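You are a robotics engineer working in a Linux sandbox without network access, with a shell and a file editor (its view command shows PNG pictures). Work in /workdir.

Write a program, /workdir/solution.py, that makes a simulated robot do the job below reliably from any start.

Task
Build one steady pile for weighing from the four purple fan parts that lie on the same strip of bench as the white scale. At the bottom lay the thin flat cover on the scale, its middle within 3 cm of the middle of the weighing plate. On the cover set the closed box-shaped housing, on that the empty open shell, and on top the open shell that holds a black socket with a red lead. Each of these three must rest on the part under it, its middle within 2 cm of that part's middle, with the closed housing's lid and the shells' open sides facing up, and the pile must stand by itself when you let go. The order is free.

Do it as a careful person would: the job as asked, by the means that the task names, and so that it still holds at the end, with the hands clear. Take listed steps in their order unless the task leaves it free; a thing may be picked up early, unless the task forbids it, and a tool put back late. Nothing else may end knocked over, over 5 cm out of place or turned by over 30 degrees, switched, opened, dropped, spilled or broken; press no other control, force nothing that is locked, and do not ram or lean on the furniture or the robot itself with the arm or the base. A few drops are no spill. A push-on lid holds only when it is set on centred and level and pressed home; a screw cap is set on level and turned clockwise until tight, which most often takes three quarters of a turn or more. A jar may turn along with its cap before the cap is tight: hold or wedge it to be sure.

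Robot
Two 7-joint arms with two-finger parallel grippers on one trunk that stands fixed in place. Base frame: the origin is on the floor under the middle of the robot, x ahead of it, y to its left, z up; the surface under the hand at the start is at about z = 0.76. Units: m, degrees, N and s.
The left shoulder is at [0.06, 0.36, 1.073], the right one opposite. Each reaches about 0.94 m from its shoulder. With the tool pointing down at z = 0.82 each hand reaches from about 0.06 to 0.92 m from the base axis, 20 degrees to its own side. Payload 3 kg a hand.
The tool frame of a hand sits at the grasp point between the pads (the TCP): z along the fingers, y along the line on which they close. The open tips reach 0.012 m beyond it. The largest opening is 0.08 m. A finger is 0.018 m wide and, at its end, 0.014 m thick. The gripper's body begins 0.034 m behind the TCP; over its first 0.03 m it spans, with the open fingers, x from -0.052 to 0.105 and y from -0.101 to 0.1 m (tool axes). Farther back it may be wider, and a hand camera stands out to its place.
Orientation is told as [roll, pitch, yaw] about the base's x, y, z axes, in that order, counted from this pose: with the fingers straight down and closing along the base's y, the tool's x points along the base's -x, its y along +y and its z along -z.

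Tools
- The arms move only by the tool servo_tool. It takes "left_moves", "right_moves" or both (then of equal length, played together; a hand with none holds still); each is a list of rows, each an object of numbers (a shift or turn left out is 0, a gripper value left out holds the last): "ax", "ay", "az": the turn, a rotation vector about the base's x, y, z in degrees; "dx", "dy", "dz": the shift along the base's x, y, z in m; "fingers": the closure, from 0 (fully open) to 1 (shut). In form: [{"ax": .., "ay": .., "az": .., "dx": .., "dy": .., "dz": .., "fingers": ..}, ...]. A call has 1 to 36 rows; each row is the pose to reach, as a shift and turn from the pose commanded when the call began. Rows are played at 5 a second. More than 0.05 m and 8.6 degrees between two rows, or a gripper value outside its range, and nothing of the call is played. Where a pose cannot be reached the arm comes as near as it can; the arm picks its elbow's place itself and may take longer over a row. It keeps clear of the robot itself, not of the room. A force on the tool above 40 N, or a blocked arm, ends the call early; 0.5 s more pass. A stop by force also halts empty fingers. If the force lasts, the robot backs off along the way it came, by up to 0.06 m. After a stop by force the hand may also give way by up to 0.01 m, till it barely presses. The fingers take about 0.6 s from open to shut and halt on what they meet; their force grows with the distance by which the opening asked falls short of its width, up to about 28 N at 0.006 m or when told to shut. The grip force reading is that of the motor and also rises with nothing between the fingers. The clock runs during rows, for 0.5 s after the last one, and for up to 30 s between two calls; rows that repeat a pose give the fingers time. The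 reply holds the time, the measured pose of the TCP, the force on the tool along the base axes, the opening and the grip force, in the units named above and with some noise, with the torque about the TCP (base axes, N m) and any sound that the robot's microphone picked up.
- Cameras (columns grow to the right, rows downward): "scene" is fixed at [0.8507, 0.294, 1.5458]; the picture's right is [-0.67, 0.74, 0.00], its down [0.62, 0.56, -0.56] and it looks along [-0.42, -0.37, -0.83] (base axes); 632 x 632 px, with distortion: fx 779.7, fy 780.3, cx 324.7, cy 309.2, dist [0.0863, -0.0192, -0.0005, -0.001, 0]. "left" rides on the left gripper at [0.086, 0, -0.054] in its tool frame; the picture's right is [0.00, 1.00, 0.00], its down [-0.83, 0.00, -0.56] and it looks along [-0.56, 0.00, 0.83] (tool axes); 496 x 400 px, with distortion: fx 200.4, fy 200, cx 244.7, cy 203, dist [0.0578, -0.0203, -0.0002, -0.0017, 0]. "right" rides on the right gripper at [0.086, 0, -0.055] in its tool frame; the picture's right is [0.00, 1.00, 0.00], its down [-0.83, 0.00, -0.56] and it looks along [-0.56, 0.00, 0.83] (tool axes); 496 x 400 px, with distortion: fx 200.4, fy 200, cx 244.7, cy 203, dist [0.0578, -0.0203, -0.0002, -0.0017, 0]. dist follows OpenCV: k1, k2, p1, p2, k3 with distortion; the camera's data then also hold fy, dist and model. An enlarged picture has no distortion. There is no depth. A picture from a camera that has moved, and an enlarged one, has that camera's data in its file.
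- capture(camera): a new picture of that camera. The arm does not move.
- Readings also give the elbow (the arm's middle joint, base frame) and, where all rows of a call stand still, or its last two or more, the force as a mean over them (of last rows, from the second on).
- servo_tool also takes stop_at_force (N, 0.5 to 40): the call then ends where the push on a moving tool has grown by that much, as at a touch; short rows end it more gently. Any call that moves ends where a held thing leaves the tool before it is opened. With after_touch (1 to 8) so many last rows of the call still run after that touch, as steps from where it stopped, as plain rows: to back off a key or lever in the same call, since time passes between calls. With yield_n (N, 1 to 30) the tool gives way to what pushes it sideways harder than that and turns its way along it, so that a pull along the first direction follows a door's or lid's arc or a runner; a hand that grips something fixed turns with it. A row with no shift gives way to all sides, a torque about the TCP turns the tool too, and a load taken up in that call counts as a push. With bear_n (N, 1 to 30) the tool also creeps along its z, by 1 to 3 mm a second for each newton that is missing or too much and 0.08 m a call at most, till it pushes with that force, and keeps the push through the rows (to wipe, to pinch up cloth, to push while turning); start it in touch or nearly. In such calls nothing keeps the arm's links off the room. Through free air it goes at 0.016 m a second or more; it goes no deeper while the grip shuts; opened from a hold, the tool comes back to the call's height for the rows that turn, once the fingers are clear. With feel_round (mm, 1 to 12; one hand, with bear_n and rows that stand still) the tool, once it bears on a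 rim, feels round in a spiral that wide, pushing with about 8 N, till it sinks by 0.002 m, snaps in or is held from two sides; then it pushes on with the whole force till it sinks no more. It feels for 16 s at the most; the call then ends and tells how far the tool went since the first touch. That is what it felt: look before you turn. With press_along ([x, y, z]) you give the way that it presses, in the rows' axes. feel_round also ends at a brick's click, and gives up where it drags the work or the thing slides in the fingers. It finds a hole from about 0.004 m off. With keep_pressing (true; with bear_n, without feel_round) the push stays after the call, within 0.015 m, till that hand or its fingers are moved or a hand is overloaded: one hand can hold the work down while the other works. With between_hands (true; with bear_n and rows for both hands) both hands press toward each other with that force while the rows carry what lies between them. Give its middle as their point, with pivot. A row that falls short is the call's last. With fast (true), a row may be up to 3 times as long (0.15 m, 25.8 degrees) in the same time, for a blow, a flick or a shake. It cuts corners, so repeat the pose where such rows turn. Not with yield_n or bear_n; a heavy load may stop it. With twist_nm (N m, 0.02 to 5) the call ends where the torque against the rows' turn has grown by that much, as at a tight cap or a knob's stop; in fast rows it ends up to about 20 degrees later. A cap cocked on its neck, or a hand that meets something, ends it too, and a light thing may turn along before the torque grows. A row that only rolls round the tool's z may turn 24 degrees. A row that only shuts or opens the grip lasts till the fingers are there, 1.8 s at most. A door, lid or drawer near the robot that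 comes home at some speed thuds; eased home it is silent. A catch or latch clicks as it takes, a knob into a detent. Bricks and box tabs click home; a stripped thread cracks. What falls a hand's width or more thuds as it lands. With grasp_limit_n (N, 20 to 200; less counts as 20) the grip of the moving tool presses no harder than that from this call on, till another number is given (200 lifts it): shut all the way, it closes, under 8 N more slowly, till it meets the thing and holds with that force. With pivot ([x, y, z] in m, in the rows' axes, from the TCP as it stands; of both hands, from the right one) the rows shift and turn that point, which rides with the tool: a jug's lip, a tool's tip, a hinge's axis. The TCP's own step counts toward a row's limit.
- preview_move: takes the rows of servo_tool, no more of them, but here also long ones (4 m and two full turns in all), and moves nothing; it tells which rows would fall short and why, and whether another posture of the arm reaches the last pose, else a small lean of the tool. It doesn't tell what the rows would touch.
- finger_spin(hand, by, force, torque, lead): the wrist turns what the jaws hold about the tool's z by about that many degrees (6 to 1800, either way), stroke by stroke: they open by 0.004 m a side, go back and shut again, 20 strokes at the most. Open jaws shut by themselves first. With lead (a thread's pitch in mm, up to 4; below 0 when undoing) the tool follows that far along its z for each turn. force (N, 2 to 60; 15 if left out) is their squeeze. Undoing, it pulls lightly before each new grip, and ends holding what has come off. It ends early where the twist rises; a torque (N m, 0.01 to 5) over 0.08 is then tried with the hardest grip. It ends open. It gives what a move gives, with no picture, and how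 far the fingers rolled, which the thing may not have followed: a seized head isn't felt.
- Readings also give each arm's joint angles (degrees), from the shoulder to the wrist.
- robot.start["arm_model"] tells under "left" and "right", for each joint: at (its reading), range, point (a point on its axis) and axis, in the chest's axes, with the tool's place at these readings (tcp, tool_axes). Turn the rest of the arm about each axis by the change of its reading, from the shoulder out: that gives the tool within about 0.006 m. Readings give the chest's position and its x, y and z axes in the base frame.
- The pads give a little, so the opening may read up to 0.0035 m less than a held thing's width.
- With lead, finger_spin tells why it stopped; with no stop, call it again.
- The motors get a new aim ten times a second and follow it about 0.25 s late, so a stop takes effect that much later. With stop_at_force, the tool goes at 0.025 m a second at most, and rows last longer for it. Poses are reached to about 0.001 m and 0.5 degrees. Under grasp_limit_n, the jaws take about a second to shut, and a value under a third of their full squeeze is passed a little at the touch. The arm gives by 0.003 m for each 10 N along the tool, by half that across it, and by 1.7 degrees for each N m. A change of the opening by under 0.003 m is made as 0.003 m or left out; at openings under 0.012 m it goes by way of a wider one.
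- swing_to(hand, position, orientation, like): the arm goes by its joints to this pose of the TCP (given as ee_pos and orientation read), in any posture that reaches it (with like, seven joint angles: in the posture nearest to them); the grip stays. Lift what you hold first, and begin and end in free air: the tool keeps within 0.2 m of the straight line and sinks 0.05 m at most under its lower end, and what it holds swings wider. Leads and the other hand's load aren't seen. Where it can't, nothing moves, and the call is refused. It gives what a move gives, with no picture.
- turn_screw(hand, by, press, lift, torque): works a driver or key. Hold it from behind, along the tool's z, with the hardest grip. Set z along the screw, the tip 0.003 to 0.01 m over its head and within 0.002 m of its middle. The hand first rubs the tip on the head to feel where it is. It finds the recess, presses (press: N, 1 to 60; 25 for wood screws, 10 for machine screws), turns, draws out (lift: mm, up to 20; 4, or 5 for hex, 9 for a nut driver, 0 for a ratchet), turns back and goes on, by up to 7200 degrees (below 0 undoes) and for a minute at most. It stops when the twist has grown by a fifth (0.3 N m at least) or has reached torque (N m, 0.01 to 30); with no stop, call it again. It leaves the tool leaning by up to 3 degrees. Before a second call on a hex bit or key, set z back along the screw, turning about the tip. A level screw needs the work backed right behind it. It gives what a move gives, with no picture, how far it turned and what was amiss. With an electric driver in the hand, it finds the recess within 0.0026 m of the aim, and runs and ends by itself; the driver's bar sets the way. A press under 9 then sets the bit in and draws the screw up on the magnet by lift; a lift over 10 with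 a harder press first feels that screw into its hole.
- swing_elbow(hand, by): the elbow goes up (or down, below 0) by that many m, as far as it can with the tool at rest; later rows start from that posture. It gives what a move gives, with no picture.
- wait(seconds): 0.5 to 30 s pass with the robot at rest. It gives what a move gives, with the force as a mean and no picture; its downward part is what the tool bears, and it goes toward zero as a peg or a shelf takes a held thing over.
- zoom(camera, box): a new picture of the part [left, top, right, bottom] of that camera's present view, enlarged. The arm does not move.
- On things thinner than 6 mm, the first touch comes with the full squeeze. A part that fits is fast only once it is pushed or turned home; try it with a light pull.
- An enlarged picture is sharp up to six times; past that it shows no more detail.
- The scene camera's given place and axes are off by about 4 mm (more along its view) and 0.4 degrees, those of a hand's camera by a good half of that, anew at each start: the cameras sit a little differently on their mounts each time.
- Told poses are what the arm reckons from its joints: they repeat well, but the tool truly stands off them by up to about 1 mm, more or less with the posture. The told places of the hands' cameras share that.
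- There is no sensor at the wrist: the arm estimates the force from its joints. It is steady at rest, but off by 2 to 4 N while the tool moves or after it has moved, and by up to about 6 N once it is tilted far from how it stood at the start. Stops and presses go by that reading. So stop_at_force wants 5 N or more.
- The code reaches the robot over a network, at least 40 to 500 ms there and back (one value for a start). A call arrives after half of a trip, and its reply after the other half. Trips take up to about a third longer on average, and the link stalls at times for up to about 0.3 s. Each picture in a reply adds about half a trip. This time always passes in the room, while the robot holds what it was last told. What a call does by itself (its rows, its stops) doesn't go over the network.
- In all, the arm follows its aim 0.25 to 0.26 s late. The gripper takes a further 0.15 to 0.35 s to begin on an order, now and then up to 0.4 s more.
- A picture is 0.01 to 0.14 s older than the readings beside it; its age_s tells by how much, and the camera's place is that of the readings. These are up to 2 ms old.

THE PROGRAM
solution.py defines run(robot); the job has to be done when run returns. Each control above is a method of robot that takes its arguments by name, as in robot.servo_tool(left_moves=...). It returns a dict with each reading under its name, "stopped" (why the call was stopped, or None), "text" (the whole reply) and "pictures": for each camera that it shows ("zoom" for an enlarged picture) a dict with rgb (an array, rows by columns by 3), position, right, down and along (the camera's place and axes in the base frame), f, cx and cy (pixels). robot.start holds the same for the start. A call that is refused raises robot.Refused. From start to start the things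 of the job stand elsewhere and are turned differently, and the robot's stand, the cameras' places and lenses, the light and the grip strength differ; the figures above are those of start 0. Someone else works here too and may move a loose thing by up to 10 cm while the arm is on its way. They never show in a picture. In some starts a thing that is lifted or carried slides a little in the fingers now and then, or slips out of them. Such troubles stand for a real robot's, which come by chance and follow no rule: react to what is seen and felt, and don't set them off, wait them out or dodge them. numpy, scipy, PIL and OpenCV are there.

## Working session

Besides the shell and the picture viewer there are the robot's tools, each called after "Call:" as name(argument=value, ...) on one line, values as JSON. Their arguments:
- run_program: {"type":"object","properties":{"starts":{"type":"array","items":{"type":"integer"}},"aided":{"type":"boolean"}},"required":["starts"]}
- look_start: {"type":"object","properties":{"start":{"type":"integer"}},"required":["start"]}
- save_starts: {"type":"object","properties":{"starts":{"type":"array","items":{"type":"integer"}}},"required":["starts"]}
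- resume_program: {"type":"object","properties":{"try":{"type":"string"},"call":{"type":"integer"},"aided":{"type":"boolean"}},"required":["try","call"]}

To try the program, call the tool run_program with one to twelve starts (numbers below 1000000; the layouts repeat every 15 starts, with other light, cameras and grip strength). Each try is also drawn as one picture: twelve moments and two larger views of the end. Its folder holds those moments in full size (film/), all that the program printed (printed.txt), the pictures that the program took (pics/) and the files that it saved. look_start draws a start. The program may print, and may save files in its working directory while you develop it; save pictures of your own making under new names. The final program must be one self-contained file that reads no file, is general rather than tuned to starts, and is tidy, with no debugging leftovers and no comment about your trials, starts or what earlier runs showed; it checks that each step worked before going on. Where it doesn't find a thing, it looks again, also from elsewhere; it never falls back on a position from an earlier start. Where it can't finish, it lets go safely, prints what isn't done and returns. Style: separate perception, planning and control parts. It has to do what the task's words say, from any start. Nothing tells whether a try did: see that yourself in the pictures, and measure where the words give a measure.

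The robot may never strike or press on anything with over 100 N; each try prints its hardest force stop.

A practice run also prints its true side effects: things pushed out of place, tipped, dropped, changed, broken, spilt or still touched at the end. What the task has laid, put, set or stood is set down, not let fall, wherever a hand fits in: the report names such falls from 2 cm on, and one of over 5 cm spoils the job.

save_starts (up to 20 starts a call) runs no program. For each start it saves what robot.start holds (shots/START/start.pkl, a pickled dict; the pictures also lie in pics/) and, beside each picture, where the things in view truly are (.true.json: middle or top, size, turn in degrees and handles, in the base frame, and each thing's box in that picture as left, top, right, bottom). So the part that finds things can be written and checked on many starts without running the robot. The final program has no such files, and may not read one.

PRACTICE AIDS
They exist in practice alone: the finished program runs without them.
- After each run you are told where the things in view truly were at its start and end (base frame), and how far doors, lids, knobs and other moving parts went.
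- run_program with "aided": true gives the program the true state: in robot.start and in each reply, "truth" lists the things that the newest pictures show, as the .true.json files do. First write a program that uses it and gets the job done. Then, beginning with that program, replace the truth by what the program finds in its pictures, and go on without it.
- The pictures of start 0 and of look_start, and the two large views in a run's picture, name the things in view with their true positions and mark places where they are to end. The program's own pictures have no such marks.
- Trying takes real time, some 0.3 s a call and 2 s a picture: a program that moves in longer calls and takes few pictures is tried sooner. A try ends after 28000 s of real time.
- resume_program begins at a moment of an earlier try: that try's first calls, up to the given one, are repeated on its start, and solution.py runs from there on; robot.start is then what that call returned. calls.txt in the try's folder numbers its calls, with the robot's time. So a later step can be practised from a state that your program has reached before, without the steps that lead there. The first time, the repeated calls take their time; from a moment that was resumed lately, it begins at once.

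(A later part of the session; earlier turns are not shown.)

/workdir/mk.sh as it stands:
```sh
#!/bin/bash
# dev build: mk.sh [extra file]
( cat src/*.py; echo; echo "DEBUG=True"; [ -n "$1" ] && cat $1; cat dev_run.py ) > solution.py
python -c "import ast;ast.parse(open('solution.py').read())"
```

```bash
cd /workdir; cat src/e_plan.py src/f_hands.py
```

```text
# ======================================================================================
# Planning: what is left to do, and how a part can be taken
# ======================================================================================

SIDE = {"left": 1, "right": -1}
YAW_LIMIT = 125
BODY_ABOVE_TIPS = 0.046
HANDOVER_X, HANDOVER_Z = 0.58, 0.96     # where both arms can hold their hands level


@dataclass
class Grasp:
    """A hand's pose and opening, and the width and the place in a part of what it shuts on."""
    tool: Pose
    gap: float = 0.0
    width: float = 0.0
    place: np.ndarray = None


@dataclass
class Carry:
    """Take a part and set it down at a target."""
    name: str
    grasp: Grasp
    target: Pose


@dataclass
class Slide:
    """Press the shut finger tips on a part and draw them along. On its middle that drags the
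    part; on the top edge of one that stands on a narrow face it tips it over."""
    name: str
    grasp: Grasp
    shift: np.ndarray


def hand_for(scene, point):
    return "left" if point[1] > scene.plate[1] else "right"


def pile_pose(scene, level):
    """Where the part of this level belongs. The top shell lies across the one below it, so
    that it rests on both of that one's thin walls."""
    height = SHAPES[ORDER[level]].height
    if level == 0:
        return level_pose(scene.plate + UP * height / 2, 0)
    below = scene.parts[ORDER[level - 1]]
    z = scene.plate[2] + sum(SHAPES[name].height for name in ORDER[:level]) + height / 2
    return level_pose([*below.t[:2], z], below.yaw + (90 if level == len(ORDER) - 1 else 0))


def finished_levels(scene):
    """How many parts, from the bottom up, lie well where they belong."""
    for level, name in enumerate(ORDER):
        if name not in scene.parts:
            return level
        pose = scene.parts[name]
        miss = pose.t - pile_pose(scene, level).t
        tilt = min(pose.tilt, 180 - pose.tilt) if level == 0 else pose.tilt
        if tilt > 5 or abs(miss[2]) > 0.008 or np.hypot(*miss[:2]) > (0.011 if level else 0.018):
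            return level
    return len(ORDER)


def obstacle_points(scene, without):
    """Points in everything that stands on the strip, the scale's button included."""
    half = SCALE_SIZE / 2
    button = lattice((-0.012, -0.012, 0.004), (0.012, 0.012, 0.004)) + SCALE_BUTTON
    rail = lattice((0, -0.7, RAIL_HEIGHT), (RAIL_WIDTH, 0.7, RAIL_HEIGHT))
    return np.vstack([scene.scale.world(lattice(half * (-1, -1, 1), half)),
                      scene.scale.world(button), scene.rail.world(rail),
                      *(pose.world(shape.filling) for shape, pose in scene.solids(without))])


def tip_floor(obstacles, tool, gap):
    """The least height to which the tips of a hand can be brought straight down."""
    x, y, _ = tool.local(obstacles).T
    body = (x > -0.06) & (x < 0.118) & (np.abs(y) < 0.11)
    finger = np.interp(np.abs(y) - gap / 2, (0.017, 0.018, 0.04), (0, 0.014, 0.042), right=np.inf)
    room = np.minimum(np.where(body, BODY_ABOVE_TIPS - 0.004, np.inf),
                      np.where(np.abs(x) < 0.014, finger, np.inf))
    return max((obstacles[:, 2] - room).max(), BENCH_Z)


def reachable_yaws(yaw):
    return [way for way in (wrap(yaw), wrap(yaw + 180)) if abs(way) <= YAW_LIMIT]


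def grip_sections(shape, pose):
    """The cross-sections by which a part can be held, each with a cost and the least depth
    of grip: the whole part, or else the top of one side wall of an open shell. A part that
    stands on its side is held near the top, so that the pads meet its upper wall."""
    _, y, z = shape.size / 2
    sides = np.multiply((0.25, 1), np.copysign(y, pose.R[2, 1])) if pose.is_standing else (-y, y)
    for x in (-0.005, 0.005, -0.015, 0.015, -0.025, 0.025, -0.035):
        section = corners((x, sides[0], -z), (x, sides[1], z))[:4]
        yield section, 0.3 * abs(x + 0.005), min(0.008 if pose.is_standing else 0.012, 1.2 * z)
    if shape is SHELL and pose.tilt < 30:
        for wall in (y, -y):
            yield corners((-0.032, 0.92 * wall, z - 0.013), (-0.032, wall, z))[:4], 0.04, 0.006


def plan_grasp(scene, name, pose, blocked=()):
    """The best grasp from above across a part: deep, near its middle, with room to spare, and
    unlike the grasps that were blocked before. None if the fingers don't fit."""
    shape = SHAPES[name]
    obstacles = obstacle_points(scene, name)
    pile_is_tall = obstacles[:, 2].max() > BENCH_Z + BODY_ABOVE_TIPS
    best, least_cost = None, np.inf
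    for section, section_cost, least_depth in grip_sections(shape, pose):
        place = section.mean(axis=0)
        foot, _, lower_rim, _ = np.sort(pose.world(section)[:, 2])
        for yaw in reachable_yaws(pose.yaw):
            tool = tool_pose(pose.world(place), yaw)
            width = np.ptp(tool.local(pose.world(section))[:, 1])
            camera_outward = tool.R[:, 0] @ unit(tool.t - scene.plate) > 0
            for room in (0.010, 0.006):
                gap = min(width + 2 * room, WIDEST_GAP)
                tips = max(tip_floor(obstacles, tool, gap), foot) + 0.003 * (shape is not COVER)
                cost = section_cost + (tips - foot) + (0.010 - room)
                cost += 0.002 * (camera_outward != pile_is_tall)
                cost += sum(0.02 * (old.angle_to(tool) < 45) for old in blocked
                            if np.linalg.norm((old.t - tool.t)[:2]) < 0.02)
                if lower_rim - tips >= least_depth and cost < least_cost:
                    best, least_cost = Grasp(tool.at_height(tips + TIP), gap, width, place), cost
    return best


def crowding(obstacles, shape, pose, margin=0.004):
    """How many obstacle points lie within a part's outline, higher than its foot."""
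    inside = (np.abs(pose.local(obstacles)[:, :2]) < shape.size[:2] / 2 + margin).all(axis=1)
    return (inside & (obstacles[:, 2] > foot_z(shape, pose) + 0.003)).sum()


def slide_along(obstacles, name, point, yaw, shift):
    """A slide that presses on this point, if the hand has room for it."""
    for yaw in reachable_yaws(yaw):
        tool = tool_pose(point + UP * TIP, yaw)
        if all(tip_floor(obstacles, tool.shifted(shift * share), 0.0) < point[2] - 0.002
               for share in (0, 0.5, 1)):
            return Slide(name, Grasp(tool), shift)
    return None


def plan_drag(scene, name):
    """The shortest slide to where a part has room around it to be grasped."""
    shape, pose = SHAPES[name], scene.parts[name]
    if shape is SHELL and pose.tilt < 45:
        return None
    obstacles = obstacle_points(scene, name)
    flat = laid_flat(shape, pose, scene.ground_z(pose.t))
    point = pose.world(flat.local([*flat.t[:2], top_z(shape, flat)]))
    slides = []
    for heading in range(0, 360, 30):
        way, crowded = turn(UP, heading)[:, 0], crowding(obstacles, shape, flat)
        for distance in np.arange(0.01, 0.12, 0.01):
            end = flat.shifted(way * distance)
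            before, crowded = crowded, crowding(obstacles, shape, end)
            if crowded > 1.2 * before or not scene.on_strip(end.t, 0.035):
                break
            if crowding(obstacles, shape, end, 0.025) == 0:
                slides.append(slide_along(obstacles, name, point, pose.yaw, way * distance))
                break
    return min(filter(None, slides), key=lambda slide: np.linalg.norm(slide.shift), default=None)


def plan_topple(scene, name):
    """Tip a part that stands on the bench onto its bottom, if there is room for that."""
    shape, pose = SHAPES[name], scene.parts[name]
    obstacles = obstacle_points(scene, name)
    way = -unit(pose.R[:, 2] * (1, 1, 0))
    heading, tall = np.degrees(np.arctan2(way[1], way[0])), top_z(shape, pose) - BENCH_Z
    landing = level_pose(pose.t + way * (shape.height + tall) / 2, heading + 90 * (tall < 0.07))
    landing = laid_flat(shape, landing, BENCH_Z)
    if crowding(obstacles, shape, landing) or not scene.on_strip(landing.t, 0.03):
        return None
    edge = pose.at_height(BENCH_Z + tall).t + way * (shape.height / 2 - MM)
    return slide_along(obstacles, name, edge, heading, way * 0.04)


def parking_pose(scene, name):
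    """Of the places on the bench where parts have lain, the nearest that is free now."""
    shape, now = SHAPES[name], scene.parts[name].t
    obstacles = obstacle_points(scene, name)
    poses = [place.at_height(BENCH_Z + shape.height / 2) for place in scene.free_places]
    return min(poses, key=lambda pose: crowding(obstacles, shape, pose, 0.025)
               + np.linalg.norm(pose.t - now))


def plan_for(scene, name, target, blocked):
    """The step that brings a part toward a target, or None if it is boxed in."""
    pose = scene.parts[name]
    if pose.is_standing:
        if topple := plan_topple(scene, name):
            return topple
        target = parking_pose(scene, name)
    grasp = plan_grasp(scene, name, pose, blocked)
    return Carry(name, grasp, target) if grasp else plan_drag(scene, name)


def plan_step(scene, blocked):
    """The next step toward the finished pile, or None if there is no way on. Stray parts
    near the plate are cleared first, and so is whatever keeps the fingers from a part."""
    level = finished_levels(scene)
    strays = [name for name in ORDER[level + 1:] if scene.is_near_plate(scene.parts[name].t)]
    name = max(strays, key=lambda n: scene.parts[n].t[2]) if strays else ORDER[level]
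    target = parking_pose(scene, name) if strays else pile_pose(scene, level)
    rest = set(ORDER)
    while True:
        rest.remove(name)
        hindering = [other for other in rest if scene.lies_on(other, name)]
        if not hindering and (step := plan_for(scene, name, target, blocked)):
            return step
        hindering = hindering or [other for other in rest if np.linalg.norm(
            (scene.parts[other].t - scene.parts[name].t)[:2]) < 0.17]
        if not hindering:
            return None
        name = max(hindering, key=lambda n: top_z(SHAPES[n], scene.parts[n]))
        target = parking_pose(scene, name)


def squared(grip, place):
    """A part's pose in the tool's axes once the fingers have shut on a place of it."""
    turned = aligned(grip, np.array([0.0, 1.0, 0.0]))
    return turned.shifted(grip.world(place) * (1, 0, 1) - turned.world(place))


def release_pose(scene, target, grip, now):
    """The hand's pose that puts a held part level on the target, either end first."""
    pitch = -np.degrees(np.arctan(grip.R[2, 0] / grip.R[0, 0]))
    obstacles = obstacle_points(scene, None)
    tools = [tool_pose(np.zeros(3), yaw, pitch * (abs(pitch) > 4)) for yaw in reachable_yaws(target.yaw)]
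    tools = [tool.shifted(target.t - tool.world(grip.t)) for tool in tools]
    return min(tools, key=lambda tool: 1e4 * max(tip_floor(obstacles, tool, 0.06) + TIP - tool.t[2], 0)
               + abs(tool_angles(tool)[0]) + 0.3 * abs(tool_angles(tool)[0] - tool_angles(now)[0]))


def carrying_height(scene, shape, grip, tool):
    """High enough to clear everything even if the part slides down to the finger tips."""
    hang = tool.t[2] - foot_z(shape, tool @ grip)
    return obstacle_points(scene, None)[:, 2].max() + hang + shape.height + 0.006


def handover_poses(scene, giver, grip):
    """The poses of a giving and a taking hand that face each other beside the scale. The taker
    grips the same two sides, a little more than a finger's width along the part."""
    side, y = SIDE[giver], scene.plate[1] + (0.15 if scene.plate[1] < 0.05 else -0.15)
    giving = tool_pose([min(scene.plate[0], HANDOVER_X), y, HANDOVER_Z], side * 90, -90)
    place = giving.world((np.copysign(0.027, grip.t[0]), 0, grip.t[2] + 0.002))
    return giving, tool_pose(place, -side * 90, -90)


# ======================================================================================
# Control: moving the hands, and the steps of the job
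# ======================================================================================

VIEW_DISTANCE = 0.26
TRAVEL_Z = 0.92     # an empty hand at this height passes over the whole pile


class Setback(Exception):
    """A step did not go as planned. The next round starts from a new survey."""


def finger_row(gap):
    return {"fingers": float(np.clip(1 - gap / WIDEST_GAP, 0, 1))}


class Hands:
    """The two arms and their cameras, moved from pose to pose."""

    def __init__(self, robot):
        self.robot = robot
        self.state = robot.start
        self.mount_error = {hand: np.zeros(3) for hand in SIDE}
        self.white, self.focus = {}, {}
        for hand in SIDE:
            picture = robot.start["pictures"][hand]
            ahead = np.add(picture["position"], np.multiply(picture["along"], VIEW_DISTANCE))
            self.white[hand] = white_point(picture)
            self.focus[hand] = self.pose(hand).local(ahead)

    def pose(self, hand):
        angles = self.state[f"{hand}_orientation"]
        return Pose(Rotation.from_euler("xyz", angles, degrees=True).as_matrix() @ TOOL_DOWN,
                    np.array(self.state[f"{hand}_ee_pos"], float))

    def gap(self, hand):
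        return self.state[f"{hand}_finger_gap"]

    def look(self, hand, enlarged=False):
        if enlarged:
            lens = self.robot.start["pictures"][hand]
            box = [round(lens[centre] + sign * reach * lens["f"])
                   for sign in (-1, 1) for centre, reach in (("cx", 0.5), ("cy", 0.4))]
            picture = self.robot.zoom(camera=hand, box=box)["pictures"]["zoom"]
        else:
            picture = self.robot.capture(camera=hand)["pictures"][hand]
        hiding = [self.pose(hand).world(piece) for piece in gripper_outline(self.gap(hand))]
        view = View(picture, self.white[hand], hiding)
        view.correct(self.mount_error[hand])
        return view

    def viewpoint(self, hand, place, yaw):
        """The pose from which a hand's camera has a place in the middle of its picture."""
        return tool_pose(place - tool_pose(np.zeros(3), yaw).world(self.focus[hand]), yaw)

    def _row(self, hand, goal, gap):
        now = self.pose(hand)
        values = np.r_[goal.t - now.t, Rotation.from_matrix(goal.R @ now.R.T).as_rotvec(degrees=True)]
        row = dict(zip(("dx", "dy", "dz", "ax", "ay", "az"), values.tolist()))
        return row if gap is None else row | finger_row(gap)

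    def try_move(self, goals, stride=0.04, gap=None, **options):
        """Move hands in straight lines, never turning through yaw 180. Returns why the move
        was stopped, or None."""
        ends = {hand: np.array([np.r_[pose.t, tool_angles(pose)] for pose in (self.pose(hand), goal)])
                for hand, goal in goals.items()}
        count = 1 + int(max(max(np.linalg.norm(b[:3] - a[:3]) / stride,
                                np.linalg.norm(b[3:] - a[3:]) / 7.5) for a, b in ends.values()))
        shares = np.r_[np.linspace(0, 1, count + 1)[1:], 1]
        for batch in np.array_split(shares, 1 + count // 22):
            moves = {f"{hand}_moves": [self._row(hand, tool_pose(way[:3], *way[3:]), gap)
                                       for way in a + np.outer(batch, b - a)]
                     for hand, (a, b) in ends.items()}
            self.state = self.robot.servo_tool(**moves, **options)
            if self.state["stopped"]:
                return self.state["stopped"]
        return None

    def move(self, goals, stride=0.04, gap=None):
        stopped = self.try_move(goals, stride, gap)
        if stopped:
            raise Setback(f"a move was stopped: {stopped}")
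        for hand, goal in goals.items():
            now = self.pose(hand)
            if np.linalg.norm(now.t - goal.t) > 0.006 or now.angle_to(goal) > 4:
                if DEBUG: print('   short', now.t, tool_angles(now), tool_angles(goal), self.state['left_elbow'], self.state['right_elbow'])
                raise Setback(f"the {hand} hand could not reach {np.round(goal.t, 3)}")

    def rise(self, hand, z):
        if self.pose(hand).t[2] < z - 0.002:
            self.move({hand: self.pose(hand).at_height(z)}, stride=0.025)

    def lower(self, hand, z):
        """Go down to this height, or till the hand or its load touches. A stop counts as a
        touch only if a second try gets no deeper. Returns whether it touched."""
        last = np.inf
        for _ in range(5):
            stopped = self.try_move({hand: self.pose(hand).at_height(z)}, 0.003, stop_at_force=5)
            now = self.pose(hand).t[2]
            if not stopped:
                return False
            if "left the tool" in stopped:
                raise Setback("the part slipped out of the fingers")
            if last - now < 0.0015:
                break
            last = now
        return True

    def restore_posture(self, hand):
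        """Swing an elbow that has wandered toward the other arm back to its own side."""
        if abs(self.state[f"{hand}_elbow"][1]) < 0.22:
            with suppress(self.robot.Refused):
                self.state = self.robot.swing_to(
                    hand=hand, position=self.state[f"{hand}_ee_pos"],
                    orientation=self.state[f"{hand}_orientation"],
                    like=self.robot.start[f"{hand}_joint angles"])
            if DEBUG: print('   posture', hand, self.state[f"{hand}_elbow"])

    def set_gap(self, hand, gap):
        self.state = self.robot.servo_tool(**{f"{hand}_moves": [finger_row(gap)] * 2})
```

```bash
cd /workdir; cat src/g_job.py
```

```text
LOOKOUTS = ({}, dict(aside=0.3, back=0.0, z=1.08), dict(aside=0.2, back=-0.03, z=1.0, yaw=-70),
            dict(aside=0.2, back=0.1, z=1.12, yaw=30))
OUT_OF_THE_WAY = dict(aside=0.33, z=1.05, yaw=-30)
MOST_ROUNDS = 30
MOST_SETBACKS_IN_A_ROW = 8


def other_hand(hand):
    return "right" if hand == "left" else "left"


class Surveyor:
    """Takes the hands' cameras round the bench and keeps the scene up to date."""

    def __init__(self, hands):
        self.hands = hands
        self.scene = None
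        self.calibrated = set()

    def lookout(self, hand, aside=0.17, back=0.03, z=0.99, yaw=0):
        middle = self.scene.plate if self.scene else WORKSPACE_MIDDLE
        return tool_pose([middle[0] - back, middle[1] + SIDE[hand] * aside, z], SIDE[hand] * yaw)

    def go_over(self, hand, pose):
        """Bring an empty hand to a pose at travelling height, with the other out of the way."""
        other = other_hand(hand)
        for each in SIDE:
            self.hands.rise(each, TRAVEL_Z)
        self.hands.move({other: self.lookout(other, **OUT_OF_THE_WAY),
                         hand: pose.at_height(max(pose.t[2], TRAVEL_Z))})

    def overview(self, **place):
        for hand in SIDE:
            self.hands.rise(hand, TRAVEL_Z)
        self.hands.move({hand: self.lookout(hand, **place) for hand in SIDE}, gap=WIDEST_GAP)
        for hand in SIDE:
            self.hands.restore_posture(hand)
        return [self.hands.look(hand) for hand in SIDE]

    def survey(self):
        """Find all four parts. What is not where it was is searched for, from further
        lookouts if need be."""
        for place in LOOKOUTS:
            views = self.overview(**place)
            scale = find_scale(views, self.scene)
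            rail = self.scene.rail if self.scene else find_rail(views)
            if scale is None or rail is None:
                missing = ["scale"]
                continue
            self.scene = self.scene or Scene(scale, rail)
            follow(views, self.scene, scale)
            allowed = np.ones(GRID.shape[:2], bool)
            while self.scene.missing and (patch := stray_purple(views, self.scene, allowed)):
                if not self.inspect(patch.t):
                    allowed &= ~cells_near(patch.t, 0.06)
            if self.scene.missing == ["cover"] and place:
                infer_hidden_cover(self.scene)
            missing = self.scene.missing
            if not missing:
                return self.scene
        raise Setback("could not find the " + " and the ".join(missing))

    def inspect(self, spot):
        """Look at a spot closely from three sides and add the part there to the scene."""
        hands, scene = self.hands, self.scene
        hand, views = hand_for(scene, spot), []
        for yaw in (-95, 0, 95):
            self.go_over(hand, hands.viewpoint(hand, spot, yaw * SIDE[hand]))
            views.append(hands.look(hand, enlarged=True))
        if hand not in self.calibrated and not scene.is_near_plate(spot):
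            self.calibrate(hand, views, spot)
        name, pose = identify(views, scene, spot)
        pose = pose and confirm(views, scene, name, pose)
        if DEBUG: print('   found', name, pose and pose.t, hands.mount_error[hand] * 1000)
        if pose is None:
            return False
        if pose.tilt < 1 and not scene.is_near_plate(pose.t) and scene.on_strip(pose.t, 0.075):
            scene.free_places.append(pose)
        scene.parts[name] = pose
        return True

    def calibrate(self, hand, views, spot):
        """Learn where a camera truly sits from the first part that it sees on the bench."""
        for _ in range(2):
            name, pose = identify(views, self.scene, spot)
            if pose is None:
                return
            part = SHAPES[name], laid_flat(SHAPES[name], pose, BENCH_Z)
            error = mount_error(views, part, self.scene.solids())
            self.hands.mount_error[hand] += error
            for view in views:
                view.correct(error)
        self.calibrated.add(hand)

    def check(self, hand, name):
        """See from close by that a part is still there. Returns its refined pose."""
        expected = self.scene.parts[name]
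        pose = confirm([self.hands.look(hand)], self.scene, name, expected)
        if pose and np.linalg.norm(pose.t - expected.t) < 0.01 and pose.angle_to(expected) < 15:
            return pose
        del self.scene.parts[name]
        raise Setback(f"the {name} is not where it was")


class Job:
    """Carries out the planned steps, one a round."""

    def __init__(self, robot):
        self.hands = Hands(robot)
        self.eyes = Surveyor(self.hands)
        self.blocked = []
        self.gripping = {}      # by hand, the width of what it has shut on

    @property
    def scene(self):
        return self.eyes.scene

    def do_round(self):
        """Survey the bench and take one step. Returns whether the pile stands finished."""
        scene = self.eyes.survey()
        if finished_levels(scene) == len(ORDER):
            return True
        step = plan_step(scene, self.blocked)
        if step is None:
            raise Setback("the next part cannot be taken where it lies")
        hand = hand_for(scene, scene.parts[step.name].t)
        if DEBUG: print(round(self.hands.state['time']), type(step).__name__, step.name, scene.parts[step.name].t, round(scene.parts[step.name].tilt), round(scene.parts[step.name].yaw), tool_angles(step.grasp.tool)[0].round(), step.grasp.tool.t, round(float(step.grasp.gap), 3), '->', step.target.t if isinstance(step, Carry) else step.shift)
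        if isinstance(step, Carry):
            self.carry(hand, step)
        else:
            self.slide(hand, step)
        return False

    def approach(self, hand, name, grasp):
        """Come down to just above a part and see that it is still there."""
        self.hands.set_gap(hand, grasp.gap)
        self.eyes.go_over(hand, grasp.tool)
        above = max(top_z(SHAPES[name], self.scene.parts[name]) + TIP + 0.012, grasp.tool.t[2])
        self.hands.move({hand: grasp.tool.at_height(min(above + 0.04, TRAVEL_Z))}, stride=0.025)
        if self.hands.lower(hand, above):
            self.blocked.append(grasp.tool)
            raise Setback(f"something is in the way above the {name}")
        self.scene.parts[name] = self.eyes.check(hand, name)

    def pick(self, hand, name, grasp):
        """Grip a part. Returns its pose in the tool's axes."""
        hands, shape, parts = self.hands, SHAPES[name], self.scene.parts
        on_part = parts[name].inverse() @ grasp.tool
        self.approach(hand, name, grasp)
        tool = parts[name] @ on_part
        tool = tool_pose([*tool.t[:2], grasp.tool.t[2]], tool_angles(tool)[0])
        hands.move({hand: tool.at_height(hands.pose(hand).t[2])})
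        # The thin cover needs the tips right at the surface, so they feel for it.
        if hands.lower(hand, tool.t[2] - 0.003 * (shape is COVER)):
            if hands.pose(hand).t[2] > tool.t[2] + min(0.008, shape.height / 2):
                self.blocked.append(tool)
                raise Setback(f"the fingers did not get down beside the {name}")
            hands.move({hand: hands.pose(hand).shifted(UP * 0.7 * MM)})
        self.eyes.check(hand, name)
        tool = hands.pose(hand)
        grip = tool.inverse() @ parts.pop(name)
        if DEBUG: print('   grip at', tool.t, grip.t * 1000)
        if not self.shut(hand, grasp.width):
            self.blocked.append(tool)
            raise Setback(f"the grip on the {name} failed")
        return squared(grip, grasp.place)

    def shut(self, hand, width):
        self.gripping[hand] = width
        self.hands.set_gap(hand, 0)
        return self.holds(hand)

    def holds(self, hand):
        width = self.gripping[hand]
        return 0.6 * width - 0.004 < self.hands.gap(hand) < width + 0.004

    def let_go(self, hand):
        self.hands.set_gap(hand, max(self.hands.gap(hand) + 0.018, 0.03))
        del self.gripping[hand]

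    def move_load(self, hand, name, tool):
        try:
            self.hands.move({hand: tool}, stride=0.02)
        finally:
            if not self.holds(hand):
                raise Setback(f"the {name} slipped out of the fingers")

    def carry(self, hand, step):
        """The part is lowered till it is felt to rest, wherever it has slid in the fingers."""
        hands, scene, name = self.hands, self.scene, step.name
        grip = self.pick(hand, name, step.grasp)
        tool = hands.pose(hand)
        self.move_load(hand, name, tool.at_height(carrying_height(scene, SHAPES[name], grip, tool)))
        if grip.R[2, 2] > 0.7 and name != "cover":
            hand, grip = self.turn_over(hand, name, grip)
        tool = hands.pose(hand)
        goal = release_pose(scene, step.target, grip, tool)
        self.move_load(hand, name, goal.at_height(tool.t[2]))
        if not hands.lower(hand, goal.t[2] - 0.012):
            raise Setback(f"nothing is under the {name}")
        if not self.holds(hand):
            raise Setback(f"the {name} slipped out of the fingers")
        laid = hands.pose(hand) @ grip
        if DEBUG: print('   laid', (laid.t - step.target.t) * 1000)
        self.let_go(hand)
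        scene.parts[name] = laid_flat(SHAPES[name], laid, foot_z(SHAPES[name], step.target))

    def turn_over(self, giver, name, grip):
        """Pass an upside-down part to the other hand, which takes it from the opposite face."""
        hands, taker = self.hands, other_hand(giver)
        giving, taking = handover_poses(self.scene, giver, grip)
        width, waiting = self.gripping[giver], taking.shifted(-0.07 * taking.R[:, 2])
        self.move_load(giver, name, hands.pose(giver).at_height(giving.t[2]))
        hands.move({taker: self.eyes.lookout(taker, aside=0.45, yaw=90)}, gap=width + 0.022)
        self.move_load(giver, name, upright(giving))
        self.move_load(giver, name, giving)
        free = taker
        try:
            hands.move({taker: Pose(taking.R, hands.pose(taker).t)})
            hands.move({taker: waiting})
            hands.move({taker: taking}, stride=0.008)
            if self.shut(taker, width):
                free = giver
            self.let_go(free)
        finally:
            hands.move({free: hands.pose(free).shifted(-0.07 * hands.pose(free).R[:, 2])})
            hands.move({free: self.eyes.lookout(free, aside=0.45, yaw=90)})
        if free == taker:
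            raise Setback(f"the {name} could not be passed from hand to hand")
        self.move_load(taker, name, upright(taking))
        return taker, taking.inverse() @ giving @ grip

    def slide(self, hand, step):
        hands, tool = self.hands, step.grasp.tool
        on_part = self.scene.parts[step.name].inverse() @ tool
        self.approach(hand, step.name, step.grasp)
        place = (self.scene.parts.pop(step.name) @ on_part).t
        hands.move({hand: Pose(tool.R, place).at_height(hands.pose(hand).t[2])})
        if not hands.lower(hand, tool.t[2] - 0.008):
            raise Setback(f"the fingers missed the {step.name}")
        hands.try_move({hand: hands.pose(hand).shifted(step.shift)}, stride=0.003, bear_n=6)

    def empty_hands(self):
        """After a setback, set down whatever is still between the fingers."""
        hands = self.hands
        for hand in list(self.gripping):
            with suppress(Setback):
                hands.set_gap(hand, 0)
                if hands.gap(hand) > self.gripping[hand] / 2 - 0.004:
                    hands.move({hand: upright(hands.pose(hand))})
                    hands.lower(hand, BENCH_Z + TIP)
            self.let_go(hand)

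    def give_up(self):
        """Let go safely, and tell what is left to do."""
        with suppress(Setback, self.hands.robot.Refused):
            self.empty_hands()
            for hand in SIDE:
                self.hands.rise(hand, TRAVEL_Z)
        left = ORDER[finished_levels(self.scene):] if self.scene else ORDER
        print("Not done: " + (", ".join(f"laying the {name}" for name in left) or "the last check"))


def run(robot):
    job = Job(robot)
    setbacks_in_a_row = 0
    for _ in range(MOST_ROUNDS):
        try:
            job.empty_hands()
            if job.do_round():
                print("The pile stands on the scale.")
                return
            setbacks_in_a_row = 0
        except (Setback, robot.Refused) as setback:
            print(f"Setback: {setback}")
            setbacks_in_a_row += 1
            if setbacks_in_a_row == MOST_SETBACKS_IN_A_ROW:
                break
    job.give_up()
```

```bash
cd /workdir; ./mk.sh; cat db.sh; cat x_drop.py
```

```text
#!/bin/bash
cat runs/$1/dbg.txt | cut -c1-${3:-170} | grep -v "scale 0" | grep -v "confirm.* 0.9\|confirm.* 1.0" | sed -n "/Carry cover/,\$p" | tail -${2:-40}
RNG=None
_ml=Job.move_load
DROPS=[0]
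def _drop(self,hand,name,tool):
    global RNG
    if RNG is None: RNG=np.random.default_rng(int(abs(self.hands.robot.start['left_ee_pos'][0]*1e4+self.hands.robot.start['right_ee_pos'][1]*1e6))+SEED)
    now=self.hands.pose(hand)
    if np.linalg.norm((tool.t-now.t)[:2])>0.1 and DROPS[0]<MAXD and RNG.random()<PD and abs(tool_angles(tool)[1])<30:
        DROPS[0]+=1; s=RNG.uniform(0.55,0.95)
        a,b=[np.r_[p.t,tool_angles(p)] for p in(now,tool)]; w=a+s*(b-a)
        self.hands.move({hand:tool_pose(w[:3],*w[3:])},stride=0.02)
        self.hands.set_gap(hand,0.07); self.hands.set_gap(hand,0)
        print('Note: DROP',name,round(s,2))
    _ml(self,hand,name,tool)
Job.move_load=_drop
MOST_ROUNDS=24
SEED,MAXD,PD=1,3,0.6
```

Call:
run_program(starts=[6,11,12], aided=true)

```text
start 6: the program ran to its end; ended at 213 s after 82 calls; force stops 0; side effects: none; picture: runs/016_start6/film.png
truly, at the start (base frame, m): fan cover middle [0.496, 0.15, 0.763], turned 90.0 degrees; kitchen scale pan top [0.562, 0.0, 0.778], turned 90.0 degrees; closed fan shell middle [0.635, -0.17, 0.774], turned 90.0 degrees; fan shell middle [0.635, 0.17, 0.774], turned 90.0 degrees; fan cover middle [0.635, -0.171, 0.79], turned 90.0 degrees; wired fan shell middle [0.535, -0.26, 0.774], turned 90.0 degrees; socket lead middle [0.536, -0.262, 0.779], turned to -80.0 degrees (shut 0.0, open 105.0); kitchen scale tare button middle [0.666, 0.055, 0.779], slid to -0.0 (shut 0.0, open 0.002); charging socket middle [0.535, -0.236, 0.766], turned 90.0 degrees; small button middle [0.549, -0.24, 0.764], turned 90.0 degrees; kitchen scale middle [0.58, 0.0, 0.769], turned 90.0 degrees; belt speed dial middle [0.564, 0.465, 0.827], turned to 0.0 degrees (shut -60.0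, open 60.0); belt direction switch middle [0.634, 0.462, 0.827], turned to 0.0 degrees (shut 0.0, open 60.0); marker pen middle [0.615, -0.42, 0.769], turned 90.0 degrees; belt mains switch middle [0.634, 0.528, 0.827], turned to 60.0 degrees (shut 0.0, open 60.0)
truly, at the end (base frame, m): fan cover middle [0.496, 0.15, 0.763], turned 90.0 degrees; kitchen scale pan top [0.562, 0.0, 0.778], turned 90.0 degrees; closed fan shell middle [0.635, -0.17, 0.774], turned 90.0 degrees; fan shell middle [0.635, 0.17, 0.774], turned 90.0 degrees; fan cover middle [0.635, -0.171, 0.79], turned 90.0 degrees; wired fan shell middle [0.535, -0.26, 0.774], turned 90.0 degrees; kitchen scale tare button middle [0.666, 0.055, 0.779], slid to -0.0 (shut 0.0, open 0.002); kitchen scale middle [0.58, 0.0, 0.769], turned 90.0 degrees; socket lead middle [0.536, -0.262, 0.779], turned to -80.0 degrees (shut 0.0, open 105.0); charging socket middle [0.535, -0.236, 0.766], turned 90.0 degrees; small button middle [0.549, -0.24, 0.764], turned 90.0 degrees; marker pen middle [0.615, -0.42, 0.769], turned 90.0 degrees; belt direction switch middle [0.634, 0.462, 0.827], turned to 0.0 degrees (shut 0.0, open 60.0); belt speed dial middle [0.564, 0.465, 0.827], turned to 0.0 degrees (shut -60.0, open 60.0); belt mains switch middle [0.634, 0.528, 0.827], turned to 60.0 degrees (shut 0.0, open 60.0); pliers middle [1.059, 0.145, 0.765], turned -75.0 degrees
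truly, parts that move: socket lead turns from 0 (shut) to 105 (open) degrees: -80 at the start, -80 to -80 on the way, -80 at the end; kitchen scale tare button slides from 0 (shut) to 2 (open) mm: -0 at the start, -0 to -0 on the way, -0 at the end; belt speed dial turns from -60 (shut) to 60 (open) degrees: 0 at the start, 0 to 0 on the way, 0 at the end; belt direction switch turns from 0 (shut) to 60 (open) degrees: 0 at the start, 0 to 0 on the way, 0 at the end; belt mains switch turns from 0 (shut) to 60 (open) degrees: 60 at the start, 60 to 60 on the way, 60 at the end
Setback: the left hand could not reach [0.651 0.105 0.924]
Setback: the left hand could not reach [0.651 0.105 0.924]
Setback: the left hand could not reach [0.651 0.105 0.924]
Setback: the left hand could not reach [0.651 0.105 0.924]
Setback: the left hand could not reach [0.654 0.104 0.924]
Setback: the left hand could not reach [0.651 0.105 0.924]
Setback: the left hand could not reach [0.651 0.105 0.924]
Setback: the left hand could not reach [0.651 0.105 0.924]
Not done: laying the cover, laying the housing, laying the empty shell, laying the wired shell

start 11: the program ran to its end; ended at 257 s after 101 calls; force stops 0; side effects: none; picture: runs/016_start11/film.png
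truly, at the start (base frame, m): fan cover middle [0.524, 0.1, 0.763], turned 90.0 degrees; kitchen scale pan top [0.562, -0.05, 0.778], turned 90.0 degrees; closed fan shell middle [0.635, -0.22, 0.774], turned 90.0 degrees; fan shell middle [0.635, 0.12, 0.774], turned 90.0 degrees; fan cover middle [0.635, -0.222, 0.79], turned 90.0 degrees; wired fan shell middle [0.535, -0.31, 0.774], turned 90.0 degrees; socket lead middle [0.536, -0.312, 0.779], turned to -80.0 degrees (shut 0.0, open 105.0); charging socket middle [0.535, -0.287, 0.766], turned 90.0 degrees; small button middle [0.549, -0.291, 0.764], turned 90.0 degrees; belt speed dial middle [0.564, 0.415, 0.827], turned to 0.0 degrees (shut -60.0, open 60.0); belt direction switch middle [0.634, 0.412, 0.827], turned to 0.0 degrees (shut 0.0, open 60.0); kitchen scale middle [0.58, -0.05, 0.769], turned 90.0 degrees; kitchen scale tare button middle [0.666, 0.005, 0.779], slid to -0.0 (shut 0.0, open 0.002); belt mains switch middle [0.634, 0.478, 0.827], turned to 60.0 degrees (shut 0.0, open 60.0); belt stop button middle [0.568, 0.525, 0.825], slid to -0.0 (shut 0.0, open 0.004); marker pen middle [0.615, -0.47, 0.769], turned 90.0 degrees
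truly, at the end (base frame, m): fan cover middle [0.564, -0.048, 0.781], turned 0.0 degrees; kitchen scale pan top [0.562, -0.05, 0.778], turned 90.0 degrees; closed fan shell middle [0.566, -0.048, 0.798], turned 180.0 degrees; fan shell middle [0.566, -0.049, 0.831], turned 179.0 degrees; fan cover middle [0.567, -0.048, 0.814], turned 180.0 degrees; wired fan shell middle [0.567, -0.05, 0.858], turned 90.0 degrees; charging socket middle [0.567, -0.026, 0.85], turned 90.0 degrees; small button middle [0.58, -0.03, 0.848], turned 90.0 degrees; socket lead middle [0.567, -0.052, 0.863], turned to -80.1 degrees (shut 0.0, open 105.0); kitchen scale tare button middle [0.666, 0.005, 0.779], slid to -0.0 (shut 0.0, open 0.002); kitchen scale middle [0.58, -0.05, 0.769], turned 90.0 degrees; belt speed dial middle [0.564, 0.415, 0.827], turned to 0.0 degrees (shut -60.0, open 60.0); marker pen middle [0.615, -0.47, 0.769], turned 90.0 degrees; belt direction switch middle [0.634, 0.412, 0.827], turned to 0.0 degrees (shut 0.0, open 60.0); belt mains switch middle [0.634, 0.478, 0.827], turned to 60.0 degrees (shut 0.0, open 60.0); belt stop button middle [0.568, 0.525, 0.825], slid to -0.0 (shut 0.0, open 0.004)
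truly, parts that move: socket lead turns from 0 (shut) to 105 (open) degrees: -80 at the start, -80.1 to -80 on the way, -80.1 at the end; belt speed dial turns from -60 (shut) to 60 (open) degrees: 0 at the start, 0 to 0 on the way, 0 at the end; belt direction switch turns from 0 (shut) to 60 (open) degrees: 0 at the start, 0 to 0 on the way, 0 at the end; kitchen scale tare button slides from 0 (shut) to 2 (open) mm: -0 at the start, -0 to -0 on the way, -0 at the end; belt mains switch turns from 0 (shut) to 60 (open) degrees: 60 at the start, 60 to 60 on the way, 60 at the end; belt stop button slides from 0 (shut) to 4 (open) mm: -0 at the start, -0 to -0 on the way, -0 at the end; belt start button slides from 0 (shut) to 4 (open) mm: -0 at the start, -0 to -0 on the way, -0 at the end
The pile stands on the scale.

start 12: the program ran to its end; ended at 235 s after 101 calls; force stops 0; side effects: none; picture: runs/016_start12/film.png
truly, at the start (base frame, m): fan cover middle [0.653, 0.284, 0.763], turned 90.0 degrees; kitchen scale pan top [0.662, 0.0, 0.778], turned 90.0 degrees; closed fan shell middle [0.735, -0.17, 0.774], turned 90.0 degrees; fan shell middle [0.735, 0.17, 0.774], turned 90.0 degrees; fan cover middle [0.735, -0.171, 0.79], turned 90.0 degrees; wired fan shell middle [0.635, -0.26, 0.774], turned 90.0 degrees; belt speed dial middle [0.664, 0.465, 0.827], turned to 0.0 degrees (shut -60.0, open 60.0); socket lead middle [0.636, -0.262, 0.779], turned to -80.0 degrees (shut 0.0, open 105.0); charging socket middle [0.635, -0.236, 0.766], turned 90.0 degrees; belt direction switch middle [0.734, 0.462, 0.827], turned to 0.0 degrees (shut 0.0, open 60.0); small button middle [0.649, -0.24, 0.764], turned 90.0 degrees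; belt mains switch middle [0.734, 0.528, 0.827], turned to 60.0 degrees (shut 0.0, open 60.0); kitchen scale middle [0.68, 0.0, 0.769], turned 90.0 degrees; belt stop button middle [0.668, 0.575, 0.825], slid to -0.0 (shut 0.0, open 0.004); belt start button middle [0.668, 0.625, 0.825], slid to -0.0 (shut 0.0, open 0.004); kitchen scale tare button middle [0.766, 0.055, 0.779], slid to -0.0 (shut 0.0, open 0.002)
truly, at the end (base frame, m): fan cover middle [0.66, 0.002, 0.781], turned 0.0 degrees; kitchen scale pan top [0.662, 0.0, 0.778], turned 90.0 degrees; closed fan shell middle [0.66, 0.001, 0.798], turned -180.0 degrees; fan shell middle [0.659, 0.002, 0.831], turned -180.0 degrees; fan cover middle [0.661, 0.001, 0.814], turned -180.0 degrees; wired fan shell middle [0.658, 0.0, 0.858], turned 90.0 degrees; charging socket middle [0.658, 0.024, 0.85], turned 90.0 degrees; small button middle [0.671, 0.02, 0.848], turned 90.0 degrees; socket lead middle [0.659, -0.002, 0.863], turned to -80.1 degrees (shut 0.0, open 105.0); kitchen scale tare button middle [0.766, 0.055, 0.779], slid to -0.0 (shut 0.0, open 0.002); kitchen scale middle [0.68, 0.0, 0.769], turned 90.0 degrees; belt speed dial middle [0.664, 0.465, 0.827], turned to 0.0 degrees (shut -60.0, open 60.0); marker pen middle [0.715, -0.42, 0.769], turned 90.0 degrees; belt direction switch middle [0.734, 0.462, 0.827], turned to 0.0 degrees (shut 0.0, open 60.0); belt mains switch middle [0.734, 0.528, 0.827], turned to 60.0 degrees (shut 0.0, open 60.0)
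truly, parts that move: belt speed dial turns from -60 (shut) to 60 (open) degrees: 0 at the start, 0 to 0 on the way, 0 at the end; socket lead turns from 0 (shut) to 105 (open) degrees: -80 at the start, -80.1 to -80 on the way, -80.1 at the end; belt direction switch turns from 0 (shut) to 60 (open) degrees: 0 at the start, 0 to 0 on the way, 0 at the end; belt mains switch turns from 0 (shut) to 60 (open) degrees: 60 at the start, 60 to 60 on the way, 60 at the end; belt stop button slides from 0 (shut) to 4 (open) mm: -0 at the start, -0 to -0 on the way, -0 at the end; belt start button slides from 0 (shut) to 4 (open) mm: -0 at the start, -0 to -0 on the way, -0 at the end; kitchen scale tare button slides from 0 (shut) to 2 (open) mm: -0 at the start, -0 to -0 on the way, -0 at the end
The pile stands on the scale.
```

```bash
cd /workdir; cut -c1-220 runs/016_start6/dbg.txt | head -40; head -30 runs/016_start6/moves.txt; head -30 runs/016_start6/calls.txt | cut -c1-200
```

```text
   scale 0.64 [0.63, 0.01]
   identify [('wired shell', 35.1, 0, 91), ('empty shell', 30.9, 0, 91), ('wired shell', 29.6, 180, 91), ('cover', 28.4, 180, 90)]
   identify [('wired shell', 36.0, 0, 90), ('empty shell', 31.7, 0, 90), ('wired shell', 29.6, 180, 90), ('wired shell', 28.1, 0, -90)]
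   identify [('wired shell', 35.9, 0, 90), ('empty shell', 31.6, 0, 90), ('wired shell', 29.6, 180, 90), ('wired shell', 28.0, 0, -90)]
   confirm wired shell 0.96 [-0.  0.  0.]
   found wired shell [ 0.535 -0.26   0.774] [1.443 0.541 3.04 ]
   identify [('cover', 28.2, 0, 90), ('cover', 26.6, 180, 90), ('cover', 18.0, 178, -90), ('cover', 17.7, 0, -90)]
   identify [('cover', 27.9, 0, 90), ('cover', 27.8, 178, 90), ('cover', 17.9, 178, -90), ('cover', 17.5, 0, -90)]
   identify [('cover', 27.9, 0, 90), ('cover', 27.7, 178, 90), ('cover', 17.9, 178, -90), ('cover', 17.5, 0, -90)]
   confirm cover 1.00 [ 0. -0. -0.]
   found cover [0.495 0.15  0.763] [ 0.046 -0.505  1.198]
   identify [('housing', 44.1, 0, 90), ('empty shell', 37.8, 1, 90), ('housing', 37.5, 180, 90), ('empty shell', 37.1, 0, -90)]
   confirm housing 1.00 [-0.  0.  1.]
   found housing [ 0.635 -0.17   0.777] [1.443 0.541 3.04 ]
   short [0.64  0.116 0.924] [79.4 -0.7] [95. -0.] [0.282, 0.3668, 1.312] [0.08, -0.3739, 1.3989]
Setback: the left hand could not reach [0.651 0.105 0.924]
   scale 0.63 [0.51, 0.01]
   confirm housing 1.00 [ 1. -1. -1.]
   confirm wired shell 1.00 [ 1. -0. -1.]
   confirm cover 1.00 [0. 0. 3.]
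   short [0.64  0.116 0.924] [79.698 -0.6  ] [95. -0.] [0.2821, 0.3661, 1.3119] [0.0831, -0.3708, 1.3991]
Setback: the left hand could not reach [0.651 0.105 0.924]
   scale 0.63 [0.52, 0.0]
   confirm housing 1.00 [-0.  0. -1.]
   confirm wired shell 1.00 [ 0.  0. -1.]
   confirm cover 1.00 [-0. -0.  3.]
   short [0.64  0.116 0.924] [79.302 -0.5  ] [95. -0.] [0.2818, 0.367, 1.3128] [0.0821, -0.3699, 1.3991]
Setback: the left hand could not reach [0.651 0.105 0.924]
   scale 0.63 [0.51, 0.0]
   confirm housing 1.00 [-0. -0. -1.]
   confirm wired shell 1.00 [ 0. -0. -2.]
   confirm cover 1.00 [-0. -0.  3.]
   short [0.64  0.117 0.925] [79.397 -0.8  ] [95. -0.] [0.2819, 0.3669, 1.3129] [0.082, -0.373, 1.399]
Setback: the left hand could not reach [0.651 0.105 0.924]
   scale 0.63 [0.55, 0.0]
   confirm housing 1.00 [ 0. -0. -1.]
   confirm wired shell 1.00 [-0. -0. -1.]
   confirm cover 1.00 [ 0. -0.  3.]
   short [0.642 0.116 0.924] [78.999 -0.3  ] [95. -0.] [0.284, 0.3669, 1.311] [0.0832, -0.3712, 1.3991]
Setback: the left hand could not reach [0.654 0.104 0.924]
1.6 l 4 [0.5703, 0.1698, 0.9903] [0.9, -1.1, 0.1] 0.0799 0.1 
1.6 r 4 [0.5697, -0.17, 0.9898] [1.5, -0.7, -1.3] 0.0799 0.0 
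7.7 l 14 [0.5324, 0.3302, 1.0496] [1.3, -1.8, -0.4] 0.0799 0.1 
7.7 r 14 [0.5434, -0.3379, 0.9236] [0.4, -1.1, -0.6] 0.0799 0.0 
11.5 l 14 [0.5316, 0.3303, 1.05] [1.0, -0.8, -1.0] 0.0799 0.1 
11.5 r 14 [0.4771, -0.2774, 0.9236] [1.7, -1.0, -0.8] 0.0799 0.1 
15.3 l 14 [0.5322, 0.3294, 1.0501] [2.1, -1.2, -1.2] 0.0799 0.1 
15.3 r 14 [0.5417, -0.2175, 0.9225] [0.3, -0.4, -1.1] 0.0799 0.1 
39.2 l 18 [0.4998, 0.2079, 0.9234] [1.0, 0.5, 0.0] 0.0799 0.0 
39.2 r 18 [0.532, -0.3301, 1.0498] [0.0, -0.6, -0.8] 0.0799 0.1 
43.0 l 14 [0.434, 0.1481, 0.9239] [1.1, -0.3, -1.3] 0.0799 0.1 
43.0 r 14 [0.5319, -0.3301, 1.0502] [0.4, -0.3, -0.8] 0.0799 0.0 
47.3 l 14 [0.5004, 0.0864, 0.9237] [1.9, -0.6, -0.8] 0.0799 0.0 
47.3 r 14 [0.5323, -0.3299, 1.0502] [0.8, -0.1, 0.0] 0.0799 0.1 
72.5 l 18 [0.5325, 0.3305, 1.0494] [0.9, 0.4, 1.4] 0.0799 0.1 
72.5 r 18 [0.6412, -0.2349, 0.9236] [0.8, -1.5, -0.8] 0.0799 0.0 
76.4 l 14 [0.532, 0.3301, 1.0499] [1.8, -0.1, 1.7] 0.0799 0.0 
76.4 r 14 [0.5742, -0.1757, 0.9238] [0.5, -1.0, -0.4] 0.0799 0.2 
80.2 l 14 [0.5318, 0.3296, 1.0505] [0.8, 1.7, 0.4] 0.0799 0.0 
80.2 r 14 [0.6395, -0.1148, 0.9228] [1.0, -0.5, -0.3] 0.0799 0.1 
91.6 l 18 [0.651, 0.2257, 0.9236] [-0.4, 0.6, 0.4] 0.0799 0.0 
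91.6 r 18 [0.532, -0.3302, 1.0501] [0.6, -1.9, 0.2] 0.0799 0.0 
95.5 l 14 [0.5858, 0.1658, 0.9236] [3.1, -0.5, -0.7] 0.0799 0.1 
95.5 r 14 [0.5325, -0.3296, 1.05] [0.3, -1.2, 1.0] 0.0799 0.1 
98.9 l 14 [0.6399, 0.1161, 0.9243] [0.9, -0.6, -0.3] 0.0799 0.0 
98.9 r 14 [0.5322, -0.3299, 1.05] [0.9, -2.4, 1.1] 0.0799 0.0 
102.0 l 12 [0.5325, 0.1697, 0.9902] [2.3, 0.2, 0.5] 0.0799 0.0 
102.0 r 12 [0.5314, -0.1699, 0.9896] [0.3, -2.4, -0.8] 0.0799 0.0 
108.5 l 14 [0.6513, 0.2266, 0.9229] [2.2, 1.5, 0.4] 0.0799 0.1 
108.5 r 14 [0.5341, -0.3283, 1.0501] [1.1, 0.0, -1.0] 0.0799 0.1 
1 1.6 s servo_tool
2 1.8 s capture
3 2.3 s capture
4 7.7 s servo_tool
5 7.8 s zoom
6 11.5 s servo_tool
7 11.7 s zoom
8 15.3 s servo_tool
9 15.5 s zoom
10 39.2 s servo_tool
11 39.4 s zoom
12 43.0 s servo_tool
13 43.2 s zoom
14 47.3 s servo_tool
15 47.5 s zoom
16 72.5 s servo_tool
17 72.7 s zoom
18 76.4 s servo_tool
19 76.6 s zoom
20 80.2 s servo_tool
21 80.4 s zoom
22 91.6 s servo_tool
23 91.8 s zoom
24 95.5 s servo_tool
25 95.7 s zoom
26 98.9 s servo_tool
27 102.0 s servo_tool
28 102.2 s capture
29 102.7 s capture
30 108.5 s servo_tool
```

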